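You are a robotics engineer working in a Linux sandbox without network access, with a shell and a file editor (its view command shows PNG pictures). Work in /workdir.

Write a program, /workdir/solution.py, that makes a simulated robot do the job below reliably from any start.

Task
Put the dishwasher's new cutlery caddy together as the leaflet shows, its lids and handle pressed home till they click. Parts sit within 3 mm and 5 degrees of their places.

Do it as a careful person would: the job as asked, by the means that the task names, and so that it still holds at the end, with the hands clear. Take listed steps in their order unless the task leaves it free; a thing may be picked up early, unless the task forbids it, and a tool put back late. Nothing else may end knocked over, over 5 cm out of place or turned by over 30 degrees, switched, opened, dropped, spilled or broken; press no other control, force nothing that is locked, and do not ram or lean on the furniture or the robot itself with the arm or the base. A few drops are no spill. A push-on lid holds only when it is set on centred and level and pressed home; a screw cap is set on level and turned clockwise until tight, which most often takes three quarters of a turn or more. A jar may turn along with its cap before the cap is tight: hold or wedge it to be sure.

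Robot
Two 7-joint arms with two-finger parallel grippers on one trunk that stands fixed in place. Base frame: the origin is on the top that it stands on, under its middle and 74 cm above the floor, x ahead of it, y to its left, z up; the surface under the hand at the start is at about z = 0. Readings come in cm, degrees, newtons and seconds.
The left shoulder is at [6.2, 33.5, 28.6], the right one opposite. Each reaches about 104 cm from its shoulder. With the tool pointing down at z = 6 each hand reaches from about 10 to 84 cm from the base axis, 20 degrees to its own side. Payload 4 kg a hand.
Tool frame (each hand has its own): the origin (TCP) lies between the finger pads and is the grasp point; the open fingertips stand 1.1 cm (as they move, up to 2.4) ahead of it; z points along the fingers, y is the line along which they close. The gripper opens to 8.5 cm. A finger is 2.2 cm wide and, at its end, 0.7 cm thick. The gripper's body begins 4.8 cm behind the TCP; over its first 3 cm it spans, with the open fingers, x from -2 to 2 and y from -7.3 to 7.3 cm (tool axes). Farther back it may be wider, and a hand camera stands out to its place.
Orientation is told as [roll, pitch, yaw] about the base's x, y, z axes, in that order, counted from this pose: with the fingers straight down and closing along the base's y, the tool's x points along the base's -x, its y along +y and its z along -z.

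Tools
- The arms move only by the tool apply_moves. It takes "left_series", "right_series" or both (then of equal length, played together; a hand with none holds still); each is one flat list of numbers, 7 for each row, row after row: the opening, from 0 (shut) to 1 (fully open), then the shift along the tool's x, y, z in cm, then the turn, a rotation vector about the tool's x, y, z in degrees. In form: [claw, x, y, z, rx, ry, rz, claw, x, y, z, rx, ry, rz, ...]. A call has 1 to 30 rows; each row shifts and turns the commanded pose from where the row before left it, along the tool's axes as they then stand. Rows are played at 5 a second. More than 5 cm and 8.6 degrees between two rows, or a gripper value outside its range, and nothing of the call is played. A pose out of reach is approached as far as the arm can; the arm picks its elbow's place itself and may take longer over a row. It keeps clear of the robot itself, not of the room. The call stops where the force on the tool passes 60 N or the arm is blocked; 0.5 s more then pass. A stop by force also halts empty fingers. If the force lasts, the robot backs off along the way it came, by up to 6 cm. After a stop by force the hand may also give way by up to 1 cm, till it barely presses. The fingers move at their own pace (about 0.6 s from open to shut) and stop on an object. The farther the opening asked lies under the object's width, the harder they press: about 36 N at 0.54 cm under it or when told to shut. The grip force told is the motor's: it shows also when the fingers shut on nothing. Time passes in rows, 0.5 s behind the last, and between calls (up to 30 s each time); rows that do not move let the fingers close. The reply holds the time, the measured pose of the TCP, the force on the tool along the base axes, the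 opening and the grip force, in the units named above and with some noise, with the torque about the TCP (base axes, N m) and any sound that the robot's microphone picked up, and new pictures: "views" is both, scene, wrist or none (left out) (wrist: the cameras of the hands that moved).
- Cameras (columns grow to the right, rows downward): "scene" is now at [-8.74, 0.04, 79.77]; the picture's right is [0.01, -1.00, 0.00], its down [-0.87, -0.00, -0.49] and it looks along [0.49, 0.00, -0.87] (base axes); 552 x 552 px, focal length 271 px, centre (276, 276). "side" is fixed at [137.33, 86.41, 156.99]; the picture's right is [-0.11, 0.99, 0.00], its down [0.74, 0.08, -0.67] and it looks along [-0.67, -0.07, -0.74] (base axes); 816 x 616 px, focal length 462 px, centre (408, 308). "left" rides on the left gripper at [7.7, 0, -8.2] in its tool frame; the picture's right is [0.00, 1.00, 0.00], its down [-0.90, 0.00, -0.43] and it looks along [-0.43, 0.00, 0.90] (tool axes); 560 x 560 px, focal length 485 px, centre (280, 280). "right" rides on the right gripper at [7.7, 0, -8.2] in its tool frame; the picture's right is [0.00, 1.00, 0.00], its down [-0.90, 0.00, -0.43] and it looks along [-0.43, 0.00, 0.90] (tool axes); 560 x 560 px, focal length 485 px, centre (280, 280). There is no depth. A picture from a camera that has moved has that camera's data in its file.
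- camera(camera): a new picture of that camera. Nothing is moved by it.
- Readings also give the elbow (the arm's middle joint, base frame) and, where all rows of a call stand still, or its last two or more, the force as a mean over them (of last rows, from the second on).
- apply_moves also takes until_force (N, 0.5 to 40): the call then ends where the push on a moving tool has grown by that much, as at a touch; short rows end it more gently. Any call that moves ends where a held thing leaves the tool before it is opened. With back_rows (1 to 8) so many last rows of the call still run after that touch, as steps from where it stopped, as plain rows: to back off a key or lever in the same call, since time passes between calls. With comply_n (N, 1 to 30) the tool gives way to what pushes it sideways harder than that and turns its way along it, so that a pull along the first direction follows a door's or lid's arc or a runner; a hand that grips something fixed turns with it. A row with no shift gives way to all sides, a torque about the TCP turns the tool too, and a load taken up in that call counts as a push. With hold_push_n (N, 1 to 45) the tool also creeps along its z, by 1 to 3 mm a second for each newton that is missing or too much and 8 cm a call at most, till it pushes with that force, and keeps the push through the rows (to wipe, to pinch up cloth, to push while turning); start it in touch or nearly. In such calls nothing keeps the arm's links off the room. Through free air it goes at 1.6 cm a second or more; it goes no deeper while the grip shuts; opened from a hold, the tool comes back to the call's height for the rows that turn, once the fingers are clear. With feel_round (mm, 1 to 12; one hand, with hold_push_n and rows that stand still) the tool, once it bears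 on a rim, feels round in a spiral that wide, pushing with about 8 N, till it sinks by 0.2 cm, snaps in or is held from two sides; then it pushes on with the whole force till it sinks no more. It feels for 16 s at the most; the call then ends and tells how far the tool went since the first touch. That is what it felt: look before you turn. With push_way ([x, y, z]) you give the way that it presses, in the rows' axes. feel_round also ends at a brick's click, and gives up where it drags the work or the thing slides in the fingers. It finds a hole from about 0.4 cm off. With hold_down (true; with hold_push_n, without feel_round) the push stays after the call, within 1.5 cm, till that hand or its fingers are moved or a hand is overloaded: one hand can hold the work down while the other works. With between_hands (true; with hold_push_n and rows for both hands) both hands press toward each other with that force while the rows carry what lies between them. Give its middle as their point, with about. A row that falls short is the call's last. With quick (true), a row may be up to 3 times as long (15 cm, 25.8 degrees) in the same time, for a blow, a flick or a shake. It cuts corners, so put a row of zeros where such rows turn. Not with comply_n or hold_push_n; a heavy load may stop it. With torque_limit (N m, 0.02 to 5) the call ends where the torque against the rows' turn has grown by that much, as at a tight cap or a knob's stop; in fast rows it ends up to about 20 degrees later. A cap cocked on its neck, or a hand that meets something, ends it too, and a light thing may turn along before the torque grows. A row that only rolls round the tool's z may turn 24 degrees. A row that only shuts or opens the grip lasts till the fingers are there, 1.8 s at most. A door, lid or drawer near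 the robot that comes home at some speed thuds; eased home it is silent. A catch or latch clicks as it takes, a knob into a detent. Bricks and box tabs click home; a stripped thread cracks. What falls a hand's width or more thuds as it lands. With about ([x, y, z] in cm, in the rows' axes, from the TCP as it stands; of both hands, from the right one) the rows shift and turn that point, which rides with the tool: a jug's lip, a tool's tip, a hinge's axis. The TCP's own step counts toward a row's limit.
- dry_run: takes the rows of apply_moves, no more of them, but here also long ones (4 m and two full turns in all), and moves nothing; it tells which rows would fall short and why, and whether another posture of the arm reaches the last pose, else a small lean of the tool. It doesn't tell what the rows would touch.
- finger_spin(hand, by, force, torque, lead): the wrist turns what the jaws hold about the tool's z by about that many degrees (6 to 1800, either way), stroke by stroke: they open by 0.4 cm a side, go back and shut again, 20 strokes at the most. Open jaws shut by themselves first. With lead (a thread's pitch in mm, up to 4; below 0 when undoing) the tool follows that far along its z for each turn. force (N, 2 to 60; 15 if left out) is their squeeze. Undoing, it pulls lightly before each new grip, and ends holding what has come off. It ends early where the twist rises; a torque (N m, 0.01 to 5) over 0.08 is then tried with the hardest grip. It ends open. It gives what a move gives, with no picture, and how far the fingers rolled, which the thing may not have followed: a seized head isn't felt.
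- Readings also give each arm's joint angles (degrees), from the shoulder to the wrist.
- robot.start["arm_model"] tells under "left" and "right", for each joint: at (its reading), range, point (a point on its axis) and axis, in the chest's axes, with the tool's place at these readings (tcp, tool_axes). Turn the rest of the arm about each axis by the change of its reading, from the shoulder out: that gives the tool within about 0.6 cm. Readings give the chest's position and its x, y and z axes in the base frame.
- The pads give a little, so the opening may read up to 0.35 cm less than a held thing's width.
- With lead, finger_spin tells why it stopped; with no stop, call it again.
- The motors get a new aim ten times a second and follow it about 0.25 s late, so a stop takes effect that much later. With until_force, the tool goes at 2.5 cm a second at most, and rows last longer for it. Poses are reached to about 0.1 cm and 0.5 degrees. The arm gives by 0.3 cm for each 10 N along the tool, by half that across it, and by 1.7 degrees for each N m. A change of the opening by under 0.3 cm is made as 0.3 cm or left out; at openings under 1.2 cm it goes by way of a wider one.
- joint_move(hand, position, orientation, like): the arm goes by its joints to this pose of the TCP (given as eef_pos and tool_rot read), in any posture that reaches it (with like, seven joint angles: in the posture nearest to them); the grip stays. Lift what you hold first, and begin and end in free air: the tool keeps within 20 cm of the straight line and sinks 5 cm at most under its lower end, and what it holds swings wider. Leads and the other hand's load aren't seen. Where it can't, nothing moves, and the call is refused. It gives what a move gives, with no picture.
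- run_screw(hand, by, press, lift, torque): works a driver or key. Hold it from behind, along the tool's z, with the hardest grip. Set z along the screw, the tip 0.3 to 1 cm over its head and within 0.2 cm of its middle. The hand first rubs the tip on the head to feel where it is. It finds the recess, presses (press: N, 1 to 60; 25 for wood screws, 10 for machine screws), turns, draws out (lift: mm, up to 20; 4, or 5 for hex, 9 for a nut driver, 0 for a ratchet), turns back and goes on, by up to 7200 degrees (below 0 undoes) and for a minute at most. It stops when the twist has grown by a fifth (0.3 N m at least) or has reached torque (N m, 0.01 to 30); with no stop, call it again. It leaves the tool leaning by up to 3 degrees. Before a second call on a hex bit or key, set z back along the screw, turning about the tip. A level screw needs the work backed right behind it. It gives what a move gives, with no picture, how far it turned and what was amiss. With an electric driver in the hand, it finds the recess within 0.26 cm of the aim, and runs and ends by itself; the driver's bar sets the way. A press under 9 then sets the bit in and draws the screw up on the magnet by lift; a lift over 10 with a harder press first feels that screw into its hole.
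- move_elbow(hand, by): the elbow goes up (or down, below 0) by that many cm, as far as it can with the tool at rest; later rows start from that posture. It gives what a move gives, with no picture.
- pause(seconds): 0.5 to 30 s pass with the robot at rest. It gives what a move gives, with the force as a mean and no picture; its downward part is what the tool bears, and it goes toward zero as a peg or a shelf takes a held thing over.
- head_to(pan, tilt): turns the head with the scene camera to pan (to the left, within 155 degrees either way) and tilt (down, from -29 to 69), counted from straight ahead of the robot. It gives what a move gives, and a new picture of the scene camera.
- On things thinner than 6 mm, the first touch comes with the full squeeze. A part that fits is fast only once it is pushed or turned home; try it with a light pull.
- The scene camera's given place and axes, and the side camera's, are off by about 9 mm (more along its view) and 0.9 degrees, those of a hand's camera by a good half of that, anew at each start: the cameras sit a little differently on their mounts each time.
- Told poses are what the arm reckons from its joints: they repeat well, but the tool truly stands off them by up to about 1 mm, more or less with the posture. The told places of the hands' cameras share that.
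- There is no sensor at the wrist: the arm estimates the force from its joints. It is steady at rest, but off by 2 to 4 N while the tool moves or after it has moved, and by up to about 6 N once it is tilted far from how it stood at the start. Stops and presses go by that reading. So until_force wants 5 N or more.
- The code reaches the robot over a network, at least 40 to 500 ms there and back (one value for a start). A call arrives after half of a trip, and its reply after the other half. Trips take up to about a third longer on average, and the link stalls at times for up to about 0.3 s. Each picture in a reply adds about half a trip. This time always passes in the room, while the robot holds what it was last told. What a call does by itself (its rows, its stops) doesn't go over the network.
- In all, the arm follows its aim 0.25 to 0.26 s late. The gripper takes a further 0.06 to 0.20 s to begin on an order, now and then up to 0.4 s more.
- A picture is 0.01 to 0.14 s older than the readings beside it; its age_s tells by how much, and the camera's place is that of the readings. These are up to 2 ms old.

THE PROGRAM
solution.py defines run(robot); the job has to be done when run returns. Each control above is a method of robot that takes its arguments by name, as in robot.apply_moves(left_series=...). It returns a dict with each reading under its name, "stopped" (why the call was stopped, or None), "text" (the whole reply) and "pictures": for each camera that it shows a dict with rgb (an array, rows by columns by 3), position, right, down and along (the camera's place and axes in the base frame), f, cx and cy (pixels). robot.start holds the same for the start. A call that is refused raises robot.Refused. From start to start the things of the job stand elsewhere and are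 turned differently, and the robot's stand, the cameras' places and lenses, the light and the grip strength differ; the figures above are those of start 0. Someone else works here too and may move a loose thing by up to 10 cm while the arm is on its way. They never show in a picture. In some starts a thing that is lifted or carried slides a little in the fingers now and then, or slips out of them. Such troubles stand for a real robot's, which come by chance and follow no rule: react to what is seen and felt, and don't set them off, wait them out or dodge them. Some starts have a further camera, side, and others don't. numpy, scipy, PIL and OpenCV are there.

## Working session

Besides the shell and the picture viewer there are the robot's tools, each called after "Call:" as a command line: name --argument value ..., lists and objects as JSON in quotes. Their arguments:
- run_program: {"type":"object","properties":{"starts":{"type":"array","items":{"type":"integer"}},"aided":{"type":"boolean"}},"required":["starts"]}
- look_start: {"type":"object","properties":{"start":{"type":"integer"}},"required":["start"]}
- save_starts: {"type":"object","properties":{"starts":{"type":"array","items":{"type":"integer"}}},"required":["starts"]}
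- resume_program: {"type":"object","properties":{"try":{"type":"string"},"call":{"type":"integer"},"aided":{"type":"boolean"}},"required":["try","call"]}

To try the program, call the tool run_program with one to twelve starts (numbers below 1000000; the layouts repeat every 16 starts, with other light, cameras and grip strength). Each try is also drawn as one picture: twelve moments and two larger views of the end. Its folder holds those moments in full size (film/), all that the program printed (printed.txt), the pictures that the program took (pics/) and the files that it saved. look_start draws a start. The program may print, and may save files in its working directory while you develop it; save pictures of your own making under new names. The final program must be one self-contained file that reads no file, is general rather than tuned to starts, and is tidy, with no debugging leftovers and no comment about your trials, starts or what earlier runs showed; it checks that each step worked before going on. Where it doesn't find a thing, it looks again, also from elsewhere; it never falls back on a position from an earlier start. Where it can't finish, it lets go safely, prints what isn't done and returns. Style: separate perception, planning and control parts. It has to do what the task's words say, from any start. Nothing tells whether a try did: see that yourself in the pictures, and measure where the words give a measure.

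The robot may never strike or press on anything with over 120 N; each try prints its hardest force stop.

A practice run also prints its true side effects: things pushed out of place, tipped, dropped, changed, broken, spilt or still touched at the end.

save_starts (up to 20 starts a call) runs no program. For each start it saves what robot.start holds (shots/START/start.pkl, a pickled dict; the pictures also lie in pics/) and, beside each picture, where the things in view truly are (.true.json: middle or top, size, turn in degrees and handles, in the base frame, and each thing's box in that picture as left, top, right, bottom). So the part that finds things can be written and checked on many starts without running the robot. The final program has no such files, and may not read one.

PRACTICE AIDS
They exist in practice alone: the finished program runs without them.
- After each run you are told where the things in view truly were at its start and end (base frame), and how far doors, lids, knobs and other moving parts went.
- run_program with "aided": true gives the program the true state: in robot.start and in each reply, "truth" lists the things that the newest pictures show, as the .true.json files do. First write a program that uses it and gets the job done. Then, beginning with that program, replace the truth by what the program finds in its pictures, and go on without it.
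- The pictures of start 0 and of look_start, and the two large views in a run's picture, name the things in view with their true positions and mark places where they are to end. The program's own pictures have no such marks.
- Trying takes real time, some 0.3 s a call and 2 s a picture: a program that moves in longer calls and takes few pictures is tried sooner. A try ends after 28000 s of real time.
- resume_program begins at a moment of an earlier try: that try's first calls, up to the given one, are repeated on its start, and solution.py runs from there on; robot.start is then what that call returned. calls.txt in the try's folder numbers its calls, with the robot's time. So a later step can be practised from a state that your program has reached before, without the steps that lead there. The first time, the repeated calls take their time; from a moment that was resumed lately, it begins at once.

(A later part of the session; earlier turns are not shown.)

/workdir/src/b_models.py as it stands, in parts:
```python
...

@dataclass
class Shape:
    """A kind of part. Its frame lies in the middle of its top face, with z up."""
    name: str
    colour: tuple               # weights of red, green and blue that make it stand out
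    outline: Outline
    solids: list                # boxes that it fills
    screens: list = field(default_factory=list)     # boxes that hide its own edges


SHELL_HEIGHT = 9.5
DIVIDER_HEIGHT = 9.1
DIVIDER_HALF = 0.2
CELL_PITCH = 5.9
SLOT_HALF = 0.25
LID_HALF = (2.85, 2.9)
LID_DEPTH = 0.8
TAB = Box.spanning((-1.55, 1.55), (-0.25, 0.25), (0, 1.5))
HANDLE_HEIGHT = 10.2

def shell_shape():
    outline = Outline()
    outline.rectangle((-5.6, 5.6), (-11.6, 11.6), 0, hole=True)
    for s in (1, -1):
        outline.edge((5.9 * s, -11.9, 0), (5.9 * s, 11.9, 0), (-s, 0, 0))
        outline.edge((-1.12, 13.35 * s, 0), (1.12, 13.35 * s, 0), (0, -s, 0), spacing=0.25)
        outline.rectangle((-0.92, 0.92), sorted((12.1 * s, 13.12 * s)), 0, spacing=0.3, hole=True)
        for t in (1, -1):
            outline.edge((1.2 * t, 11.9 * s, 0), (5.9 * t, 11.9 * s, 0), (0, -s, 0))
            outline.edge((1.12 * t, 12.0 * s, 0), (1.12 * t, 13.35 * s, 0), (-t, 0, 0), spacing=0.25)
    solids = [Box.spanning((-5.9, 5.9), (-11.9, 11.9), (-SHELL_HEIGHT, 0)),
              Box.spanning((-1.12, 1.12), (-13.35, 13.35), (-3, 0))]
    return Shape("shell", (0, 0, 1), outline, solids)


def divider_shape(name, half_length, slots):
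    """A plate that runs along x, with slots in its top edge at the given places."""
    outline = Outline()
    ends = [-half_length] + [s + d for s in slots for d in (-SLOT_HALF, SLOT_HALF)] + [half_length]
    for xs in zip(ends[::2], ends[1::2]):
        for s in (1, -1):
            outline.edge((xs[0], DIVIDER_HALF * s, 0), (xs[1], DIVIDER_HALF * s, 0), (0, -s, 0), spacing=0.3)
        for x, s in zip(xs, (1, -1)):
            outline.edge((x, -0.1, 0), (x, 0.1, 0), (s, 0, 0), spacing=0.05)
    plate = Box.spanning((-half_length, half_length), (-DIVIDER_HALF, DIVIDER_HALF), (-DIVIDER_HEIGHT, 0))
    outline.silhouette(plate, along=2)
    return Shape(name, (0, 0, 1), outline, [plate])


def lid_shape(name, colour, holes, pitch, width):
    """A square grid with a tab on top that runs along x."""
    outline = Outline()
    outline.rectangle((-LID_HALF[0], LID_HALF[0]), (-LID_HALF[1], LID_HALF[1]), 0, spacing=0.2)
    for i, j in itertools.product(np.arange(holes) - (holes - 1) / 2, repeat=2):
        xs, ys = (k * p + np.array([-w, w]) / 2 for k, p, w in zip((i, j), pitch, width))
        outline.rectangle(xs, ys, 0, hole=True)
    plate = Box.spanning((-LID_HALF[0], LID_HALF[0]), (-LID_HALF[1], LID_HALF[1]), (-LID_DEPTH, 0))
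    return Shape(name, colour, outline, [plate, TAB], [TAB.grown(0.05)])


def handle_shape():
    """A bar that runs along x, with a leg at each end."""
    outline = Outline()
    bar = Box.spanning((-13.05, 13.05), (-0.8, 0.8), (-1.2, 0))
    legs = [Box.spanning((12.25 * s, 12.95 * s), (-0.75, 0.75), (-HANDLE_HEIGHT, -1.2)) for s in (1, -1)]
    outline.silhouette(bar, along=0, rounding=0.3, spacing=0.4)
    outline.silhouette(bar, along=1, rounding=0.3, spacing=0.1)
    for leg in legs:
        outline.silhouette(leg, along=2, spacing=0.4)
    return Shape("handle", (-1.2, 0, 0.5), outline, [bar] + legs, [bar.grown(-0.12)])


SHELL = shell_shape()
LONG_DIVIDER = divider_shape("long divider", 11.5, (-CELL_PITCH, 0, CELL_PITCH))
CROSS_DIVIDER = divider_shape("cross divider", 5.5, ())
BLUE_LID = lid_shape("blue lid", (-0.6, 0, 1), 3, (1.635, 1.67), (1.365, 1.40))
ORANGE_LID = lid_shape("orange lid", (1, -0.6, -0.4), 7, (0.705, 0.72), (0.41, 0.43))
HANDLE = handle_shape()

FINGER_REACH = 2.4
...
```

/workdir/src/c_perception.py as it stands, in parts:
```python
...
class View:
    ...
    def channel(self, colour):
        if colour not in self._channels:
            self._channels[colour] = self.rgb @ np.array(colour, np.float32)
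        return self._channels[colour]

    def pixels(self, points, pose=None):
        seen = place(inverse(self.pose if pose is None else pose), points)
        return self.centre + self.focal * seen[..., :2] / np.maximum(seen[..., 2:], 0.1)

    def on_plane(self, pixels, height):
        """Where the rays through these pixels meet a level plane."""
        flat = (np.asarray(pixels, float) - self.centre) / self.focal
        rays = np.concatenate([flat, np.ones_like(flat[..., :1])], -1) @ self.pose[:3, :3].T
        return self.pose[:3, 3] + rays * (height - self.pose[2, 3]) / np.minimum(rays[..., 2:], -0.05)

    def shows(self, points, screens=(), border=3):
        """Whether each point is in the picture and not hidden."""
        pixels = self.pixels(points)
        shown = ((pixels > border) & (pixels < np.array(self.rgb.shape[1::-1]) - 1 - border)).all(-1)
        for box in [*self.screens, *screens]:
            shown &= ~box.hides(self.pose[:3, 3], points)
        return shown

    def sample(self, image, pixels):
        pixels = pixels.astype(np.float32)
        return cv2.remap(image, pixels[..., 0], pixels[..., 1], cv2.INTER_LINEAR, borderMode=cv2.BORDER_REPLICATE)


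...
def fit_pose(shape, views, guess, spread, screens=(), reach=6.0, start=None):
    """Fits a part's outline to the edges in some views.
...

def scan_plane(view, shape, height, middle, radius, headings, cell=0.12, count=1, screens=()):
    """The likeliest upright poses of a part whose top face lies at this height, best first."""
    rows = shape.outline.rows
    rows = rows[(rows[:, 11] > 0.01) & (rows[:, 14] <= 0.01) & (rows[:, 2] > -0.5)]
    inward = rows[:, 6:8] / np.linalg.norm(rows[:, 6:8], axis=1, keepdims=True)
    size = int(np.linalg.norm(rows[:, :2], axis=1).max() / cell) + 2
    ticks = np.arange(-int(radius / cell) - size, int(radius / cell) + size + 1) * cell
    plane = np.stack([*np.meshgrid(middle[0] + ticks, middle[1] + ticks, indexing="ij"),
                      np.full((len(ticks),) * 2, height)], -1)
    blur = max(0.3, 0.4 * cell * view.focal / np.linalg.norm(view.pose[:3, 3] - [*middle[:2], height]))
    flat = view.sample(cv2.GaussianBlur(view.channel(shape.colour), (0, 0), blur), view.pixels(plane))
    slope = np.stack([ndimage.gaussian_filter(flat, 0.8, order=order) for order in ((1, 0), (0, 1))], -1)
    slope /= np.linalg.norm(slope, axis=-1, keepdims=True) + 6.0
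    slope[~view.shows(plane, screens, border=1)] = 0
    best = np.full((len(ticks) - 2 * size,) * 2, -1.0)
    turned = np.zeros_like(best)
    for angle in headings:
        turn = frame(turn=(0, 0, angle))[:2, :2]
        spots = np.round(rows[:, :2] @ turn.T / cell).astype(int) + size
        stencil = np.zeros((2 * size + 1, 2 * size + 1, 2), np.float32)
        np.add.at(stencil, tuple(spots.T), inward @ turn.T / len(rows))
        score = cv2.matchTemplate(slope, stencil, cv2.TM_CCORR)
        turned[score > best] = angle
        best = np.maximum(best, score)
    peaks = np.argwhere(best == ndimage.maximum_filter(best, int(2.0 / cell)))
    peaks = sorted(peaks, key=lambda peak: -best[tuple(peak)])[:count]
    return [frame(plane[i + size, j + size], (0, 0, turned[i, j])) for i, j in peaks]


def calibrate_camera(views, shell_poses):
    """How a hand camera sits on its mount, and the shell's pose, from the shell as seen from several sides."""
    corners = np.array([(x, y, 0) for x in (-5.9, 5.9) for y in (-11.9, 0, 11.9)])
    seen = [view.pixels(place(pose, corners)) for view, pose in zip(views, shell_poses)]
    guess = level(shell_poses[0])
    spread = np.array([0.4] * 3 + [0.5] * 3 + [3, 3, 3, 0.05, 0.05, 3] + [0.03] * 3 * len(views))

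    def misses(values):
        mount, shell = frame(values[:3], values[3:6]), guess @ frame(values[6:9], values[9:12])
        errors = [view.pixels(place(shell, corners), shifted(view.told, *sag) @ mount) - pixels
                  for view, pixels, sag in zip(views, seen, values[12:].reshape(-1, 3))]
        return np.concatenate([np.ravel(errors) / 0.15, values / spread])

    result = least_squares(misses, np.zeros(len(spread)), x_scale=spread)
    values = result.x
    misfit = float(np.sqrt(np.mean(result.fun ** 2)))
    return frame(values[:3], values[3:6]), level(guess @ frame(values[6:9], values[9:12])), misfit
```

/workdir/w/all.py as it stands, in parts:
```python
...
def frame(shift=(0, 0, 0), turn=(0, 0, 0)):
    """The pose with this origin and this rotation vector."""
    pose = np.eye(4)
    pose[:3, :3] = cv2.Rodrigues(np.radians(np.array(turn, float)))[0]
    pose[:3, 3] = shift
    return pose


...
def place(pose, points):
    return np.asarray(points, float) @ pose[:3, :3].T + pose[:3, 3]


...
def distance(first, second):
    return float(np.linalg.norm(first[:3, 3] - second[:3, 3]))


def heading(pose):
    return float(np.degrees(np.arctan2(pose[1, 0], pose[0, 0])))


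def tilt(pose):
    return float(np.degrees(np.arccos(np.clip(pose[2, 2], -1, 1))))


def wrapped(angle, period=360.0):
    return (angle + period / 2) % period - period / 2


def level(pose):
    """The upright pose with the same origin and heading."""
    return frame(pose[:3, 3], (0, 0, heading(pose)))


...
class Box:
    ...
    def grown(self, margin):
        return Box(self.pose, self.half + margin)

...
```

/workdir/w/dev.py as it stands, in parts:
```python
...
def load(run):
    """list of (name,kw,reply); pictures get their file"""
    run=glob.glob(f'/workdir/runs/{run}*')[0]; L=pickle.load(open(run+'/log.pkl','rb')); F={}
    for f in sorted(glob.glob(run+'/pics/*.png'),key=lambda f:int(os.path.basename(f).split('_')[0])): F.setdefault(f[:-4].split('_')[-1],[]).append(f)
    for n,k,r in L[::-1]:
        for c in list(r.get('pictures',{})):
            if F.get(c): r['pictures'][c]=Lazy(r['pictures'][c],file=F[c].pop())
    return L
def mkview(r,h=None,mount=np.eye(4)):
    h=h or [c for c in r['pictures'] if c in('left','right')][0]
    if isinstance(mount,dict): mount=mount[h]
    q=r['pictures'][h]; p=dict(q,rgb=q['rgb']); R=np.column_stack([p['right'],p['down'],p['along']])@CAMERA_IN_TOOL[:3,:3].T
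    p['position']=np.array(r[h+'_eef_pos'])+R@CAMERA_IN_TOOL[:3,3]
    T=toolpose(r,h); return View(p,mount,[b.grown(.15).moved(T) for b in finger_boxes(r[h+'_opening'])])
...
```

View /workdir/w/a.png

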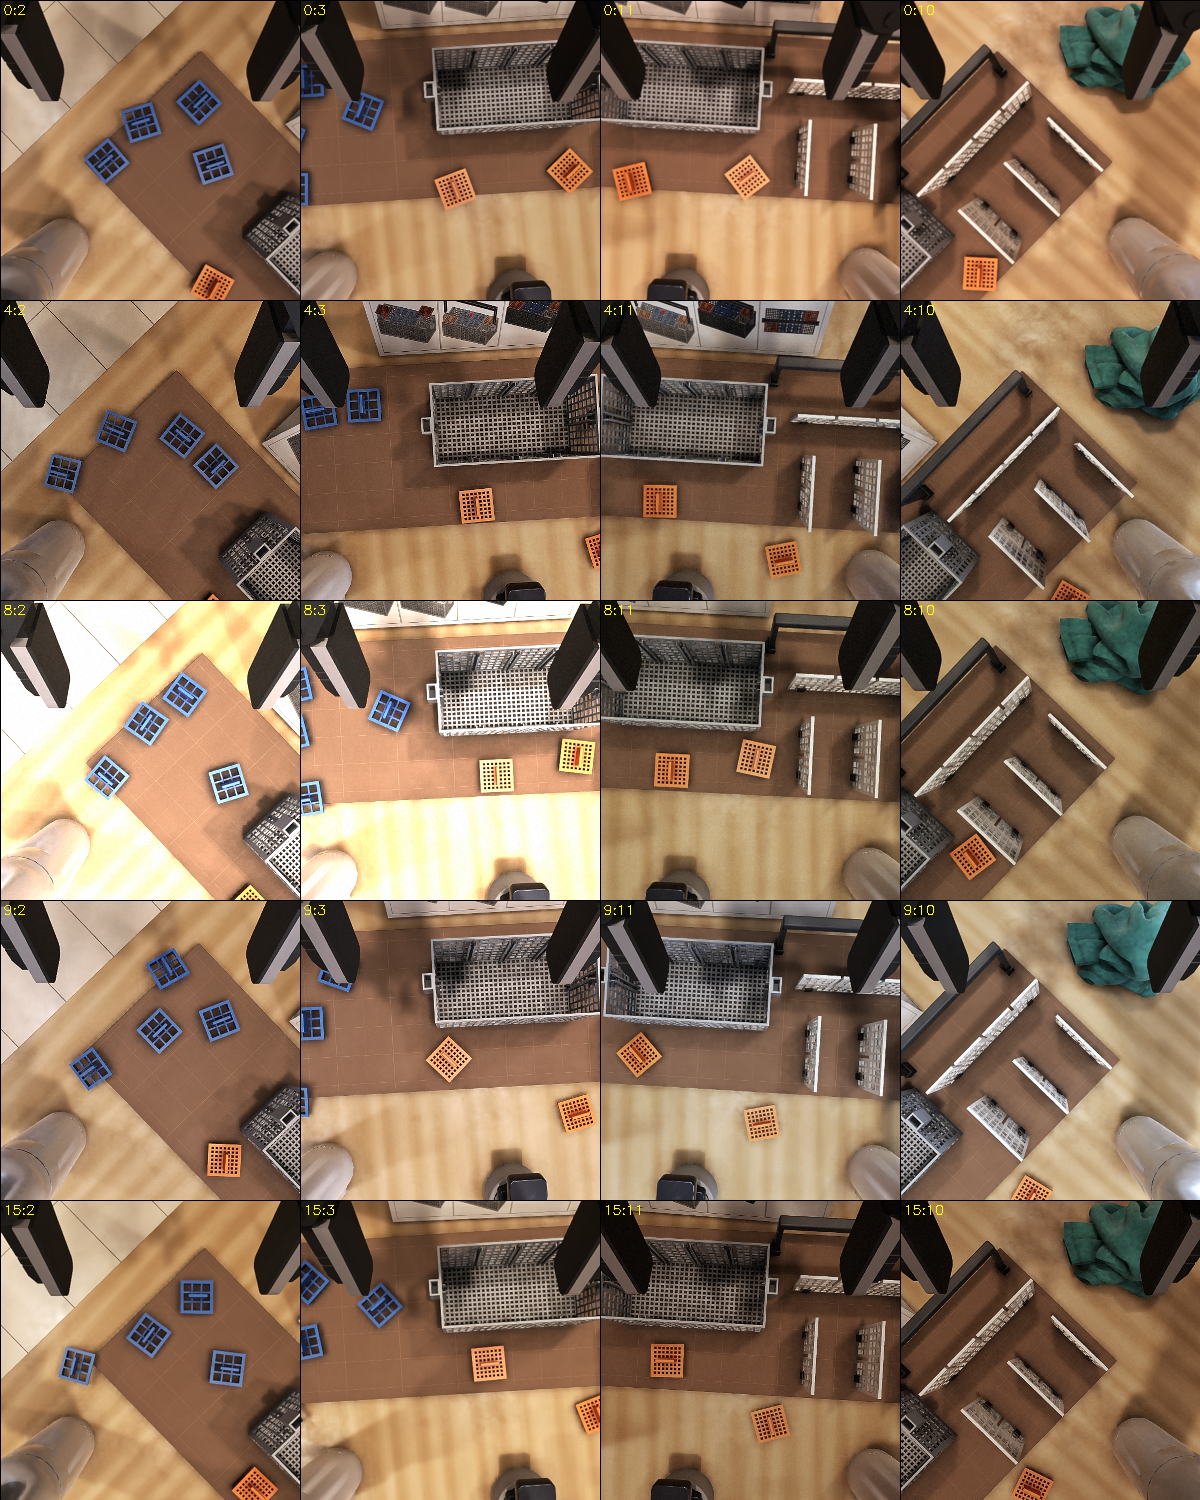

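```bash
cd /workdir; python3 - <<'E'
import re
s=open('src/c_perception.py').read()
a=s.index('def scan_plane'); b=s.index('def calibrate_camera')
new='''def scan_plane(view, shape, plane, radius, headings, cell=0.12, count=1, screens=()):
    """The likeliest poses of a part whose top face lies in a plane, around its origin, with their scores."""
    rows = shape.outline.rows
    rows = rows[(rows[:, 11] > 0.01) & (rows[:, 14] <= 0.01) & (rows[:, 2] > -0.5)]
    inward = rows[:, 6:8] / np.linalg.norm(rows[:, 6:8], axis=1, keepdims=True)
    size = int(np.linalg.norm(rows[:, :2], axis=1).max() / cell) + 2
    ticks = np.arange(-int(radius / cell) - size, int(radius / cell) + size + 1) * cell
    grid = np.stack([*np.meshgrid(ticks, ticks, indexing="ij"), np.zeros((len(ticks),) * 2)], -1)
    blur = max(0.3, 0.4 * cell * view.focal / distance(view.pose, plane))
    flat = view.sample(cv2.GaussianBlur(view.channel(shape.colour), (0, 0), blur), view.pixels(place(plane, grid)))
    slope = np.stack([ndimage.gaussian_filter(flat, 0.8, order=order) for order in ((1, 0), (0, 1))], -1)
    slope /= np.linalg.norm(slope, axis=-1, keepdims=True) + 6.0
    shown = view.shows(place(plane, grid[::3, ::3]), screens, border=1)
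    slope *= shown.repeat(3, 0).repeat(3, 1)[:len(ticks), :len(ticks), None]
    best = np.full((len(ticks) - 2 * size,) * 2, -1.0)
    turned = np.zeros_like(best)
    for angle in headings:
        turn = frame(turn=(0, 0, angle))[:2, :2]
        spots = np.round(rows[:, :2] @ turn.T / cell).astype(int) + size
        stencil = np.zeros((2 * size + 1, 2 * size + 1, 2), np.float32)
        np.add.at(stencil, tuple(spots.T), inward @ turn.T / len(rows))
        score = cv2.matchTemplate(slope, stencil, cv2.TM_CCORR)
        turned[score > best] = angle
        best = np.maximum(best, score)
    peaks = np.argwhere(best == ndimage.maximum_filter(best, int(4.0 / cell)))
    peaks = sorted(map(tuple, peaks), key=lambda peak: -best[peak])[:count]
    return [(best[i, j], plane @ frame(grid[i + size, j + size], (0, 0, turned[i, j]))) for i, j in peaks]


def tab_share(view, shape, pose):
    """How well the lid's colour fills the place where its tab should hide the holes."""
    tab = [(x, y, 1.45) for x in np.linspace(-1.35, 1.35, 28) for y in (-0.1, 0.1)]
    return np.percentile(view.sample(view.channel(shape.colour), view.pixels(place(pose, [tab]))), 15)


def refine(shape, view, rough, screens=()):
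    """The best fit among starts at several heights and tilts around a rough pose."""
    tips = [(0, 0, 0)]
    if shape in LIDS:
        tips += [(11 * np.cos(angle), 11 * np.sin(angle), 0) for angle in np.arange(8) * np.pi / 4]
    starts = []
    for rise, tip in itertools.product((-0.9, 0, 0.9) if shape in LIDS else (-1, -0.5, 0, 0.5, 1), tips):
        plane = level(rough) @ frame(turn=tip)
        plane[:3, 3] = view.on_plane(view.pixels(rough[:3, 3]), rough[2, 3] + rise)
        starts += scan_plane(view, shape, plane, 1.2, np.arange(-3, 4) * shape.heading_step / 2, screens=screens)
    starts.sort(key=lambda start: -start[0])
    fits = [fit_pose(shape, [view], pose, shape.spread, screens, reach=3.5) for _, pose in starts[:3]]
    best = max(fits, key=lambda fit: fit.support)
    if shape in LIDS:
        other = fit_pose(shape, [view], best.pose @ frame(turn=(0, 0, 90)), shape.spread, screens, reach=3.5)
        best = max(best, other, key=lambda fit: tab_share(view, shape, fit.pose))
    return best


def search(shape, view, middle, radius, screens=(), count=1):
    """The upright parts of one kind that a view shows around a place, best first."""
    plane = frame((*middle[:2], BOARD_TOP + shape.height))
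    headings = np.arange(0, 90 if shape in LIDS else 180, shape.heading_step)
    cell = 0.12 if shape in LIDS else 0.2
    found = [refine(shape, view, pose, screens)
             for score, pose in scan_plane(view, shape, plane, radius, headings, cell, count, screens) if score > 0.12]
    return sorted(found, key=lambda sighting: -sighting.support)


'''
s=s[:a]+new+s[b:]
open('src/c_perception.py','w').write(s)
m=open('src/b_models.py').read()
m=m.replace('''@dataclass
class Shape:''','''@dataclass(eq=False)
class Shape:''')
m=m.replace('''    outline: Outline
    solids: list                # boxes that it fills
    screens: list = field(default_factory=list)     # boxes that hide its own edges
''','''    outline: Outline
    solids: list                # boxes that it fills
    height: float               # of its top face over its foot
    spread: tuple               # how far it may stand from a rough upright pose, along and about its axes
    screens: list = field(default_factory=list)     # boxes that hide its own edges

    @property
    def length(self):
        return 2 * float(np.linalg.norm(self.outline.rows[:, :2], axis=1).max())

    @property
    def heading_step(self):
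        return min(4.0, 45.0 / self.length)
''')
m=m.replace('SHELL_HEIGHT = 9.5\n','BOARD_TOP = 0.8\nSHELL_HEIGHT = 9.5\n')
m=m.replace('return Shape("shell", (0, 0, 1), outline, solids)','return Shape("shell", (0, 0, 1), outline, solids, SHELL_HEIGHT, (1, 1, 1, 1, 1, 2))')
m=m.replace('return Shape(name, (0, 0, 1), outline, [plate])','return Shape(name, (0, 0, 1), outline, [plate], DIVIDER_HEIGHT, (1, 1, 0.5, 2, 0.3, 3))')
m=m.replace('return Shape(name, colour, outline, [plate, TAB], [TAB.grown(0.05)])','return Shape(name, colour, outline, [plate, TAB], LID_DEPTH, (1, 1, 1, 6, 6, 5), [TAB.grown(0.05)])')
m=m.replace('return Shape("handle", (-1.2, 0, 0.5), outline, [bar] + legs, [bar.grown(-0.12)])','return Shape("handle", (-1.2, 0, 0.5), outline, [bar] + legs, HANDLE_HEIGHT, (1, 1, 0.5, 2, 0.3, 3),\n                 [bar.grown(-0.12)])')
m=m.replace('(1, -0.6, -0.4), 7','(1, 0, 0), 7').replace('HANDLE = handle_shape()','HANDLE = handle_shape()\nLIDS = (BLUE_LID, ORANGE_LID)')
open('src/b_models.py','w').write(m)
E
cat > w/t3.py <<'E'
exec(open('/workdir/w/dev.py').read())
def truth(L):
    T={}
    for n,k,r in L:
        for t in r.get('truth') or []: T[(t['name'],tuple(t['centre']))]=t
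    return list(T.values())
for s in sys.argv[1:]:
    L=load(f'010_start{s}'); TT=truth(L)
    for i in (2,3,11,10):
        if i>=len(L) or not L[i][2].get('pictures'): continue
        v=mkview(L[i][2]); c=v.on_plane(v.centre,0)
        for sh,n in ((SHELL,1),(LONG_DIVIDER,1),(CROSS_DIVIDER,5),(HANDLE,1),(BLUE_LID,6),(ORANGE_LID,4)):
            t0=time.time(); out=[]
            for g in search(sh,v,c,22,count=n):
                t=min([t for t in TT if sh.name.split()[0] in t['name']],key=lambda t:np.linalg.norm(g.pose[:2,3]-t['centre'][:2]))
                e=np.linalg.norm(g.pose[:2,3]-t['centre'][:2]); ey=wrapped(heading(g.pose)-t['yaw']-(0 if sh in(LONG_DIVIDER,HANDLE) else 90),180)
                out.append(f"{'+' if e<1.2 else 'x'}{g.support:.2f}/{g.points}"+(f"(e{e:.1f} y{ey:.0f} z{g.pose[2,3]:.1f} t{tilt(g.pose):.0f}/{t['tilt']})" if e<1.2 else ''))
            if out: print(s,i,sh.name[:6],f'{time.time()-t0:.1f}s',*out)
E
python3 w/t3.py 0 8
```

```text
0 2 shell 1.8s x0.25/414
0 2 long d 1.4s x0.36/212
0 2 cross  1.3s x0.54/118 x0.48/118 x0.43/118 x0.36/118 x0.36/118
0 2 handle 1.7s x0.40/192
0 2 blue l 4.3s +0.98/226(e0.3 y-0 z1.5 t1/0) +0.98/230(e0.3 y0 z1.2 t1/0) +0.98/226(e0.3 y-0 z1.4 t2/0) +0.98/230(e0.4 y0 z1.5 t0/0) x0.51/94 x0.24/222
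0 2 orange 3.2s x0.46/290 x0.43/115 x0.43/262 x0.21/267
0 3 shell 1.7s +0.96/286(e0.2 y0 z10.0 t0/0)
0 3 long d 1.4s x0.80/209
0 3 cross  1.3s x0.89/118 x0.88/101 x0.80/118 x0.79/118 x0.75/118
0 3 handle 1.6s x0.83/148
0 3 blue l 3.9s +0.98/178(e0.3 y-0 z1.3 t1/0) x0.66/217 x0.65/118 x0.62/226 x0.44/214 x0.44/219
0 3 orange 1.9s +0.99/291(e0.3 y0 z1.5 t1/0) +0.98/276(e0.3 y-0 z1.3 t1/0) x0.69/285 x0.60/286
0 11 shell 1.0s +0.96/281(e0.8 y0 z9.7 t0/0)
0 11 long d 0.8s x0.81/205
0 11 cross  0.8s x0.87/118 +0.87/118(e0.9 y0 z9.4 t3/2) x0.82/118 x0.72/118 +0.71/118(e0.9 y0 z9.4 t1/2)
0 11 handle 0.9s x0.73/136
0 11 blue l 2.5s x0.64/122 x0.57/210 x0.42/220 x0.41/200 x0.35/220 x0.34/220
0 11 orange 2.3s +0.99/291(e0.8 y-0 z1.2 t2/0) +0.98/270(e0.9 y0 z1.0 t1/0) x0.69/276 x0.60/286
0 10 shell 1.0s x0.41/414
0 10 long d 0.8s +0.95/212(e0.7 y-0 z9.3 t2/2)
0 10 cross  0.7s +0.96/118(e0.9 y-0 z9.3 t1/2) +0.96/118(e0.9 y-0 z9.3 t2/2) +0.90/118(e0.9 y-0 z9.4 t4/2) x0.83/118 x0.82/118
0 10 handle 1.1s x0.54/196
0 10 blue l 2.4s x0.26/214 x0.26/230 x0.25/229 x0.25/226 x0.24/220 x0.23/214
0 10 orange 1.8s x0.48/283 x0.38/274 x0.31/276 x0.31/277
8 2 shell 0.9s x0.19/386
8 2 long d 1.0s x0.35/212
8 2 cross  0.7s x0.51/118 x0.50/101 x0.49/118 x0.49/118 x0.29/118
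8 2 handle 0.9s x0.15/206
8 2 blue l 2.8s +0.99/220(e0.7 y-0 z0.9 t1/0) +0.99/230(e0.7 y-1 z1.0 t2/0) +0.99/226(e0.6 y0 z1.1 t1/0) +0.98/226(e0.7 y0 z1.1 t1/0) x0.29/206 x0.28/208
8 2 orange 2.1s x0.58/286 x0.31/277 x0.31/291 x0.27/269
8 3 shell 1.1s +0.92/283(e0.7 y-0 z9.8 t0/0)
8 3 long d 0.8s x0.78/205
8 3 cross  0.7s x0.85/118 x0.84/118 x0.81/118 x0.77/118 x0.76/114
8 3 handle 0.9s x0.65/192
8 3 blue l 2.6s +0.99/220(e0.6 y0 z0.9 t1/0) x0.69/226 x0.69/226 x0.64/220 x0.55/212 x0.55/214
8 3 orange 1.9s +0.99/272(e0.8 y-1 z1.0 t1/0) +0.99/286(e0.7 y-0 z1.0 t1/0) x0.69/290 x0.61/286
8 11 shell 1.0s +0.96/275(e0.8 y0 z11.2 t1/0)
8 11 long d 1.0s x0.81/209
8 11 cross  1.0s +0.93/118(e0.9 y0 z10.5 t2/2) +0.90/118(e0.9 y0 z10.6 t2/2) x0.89/118 x0.80/118 x0.78/118
8 11 handle 0.9s x0.37/212
8 11 blue l 2.9s x0.69/93 x0.68/226 x0.66/226 x0.65/220 x0.45/219 x0.31/230
8 11 orange 2.2s +0.99/291(e0.8 y-0 z2.3 t3/0) +0.99/277(e0.8 y0 z2.5 t0/0) x0.61/275 x0.46/285
8 10 shell 1.0s x0.41/414
8 10 long d 1.2s +0.98/212(e0.7 y0 z10.7 t3/2)
8 10 cross  1.3s +0.98/118(e0.9 y0 z10.5 t2/2) +0.98/118(e0.8 y0 z10.7 t1/2) +0.92/118(e0.9 y0 z10.6 t2/2) x0.87/118 x0.80/118
8 10 handle 1.0s x0.50/192
8 10 blue l 3.3s x0.39/214 x0.36/212 x0.35/219 x0.33/225 x0.31/220 x0.26/212
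8 10 orange 2.0s +0.75/253(e0.7 y1 z2.0 t15/0) x0.38/283 x0.36/290 x0.35/285
```

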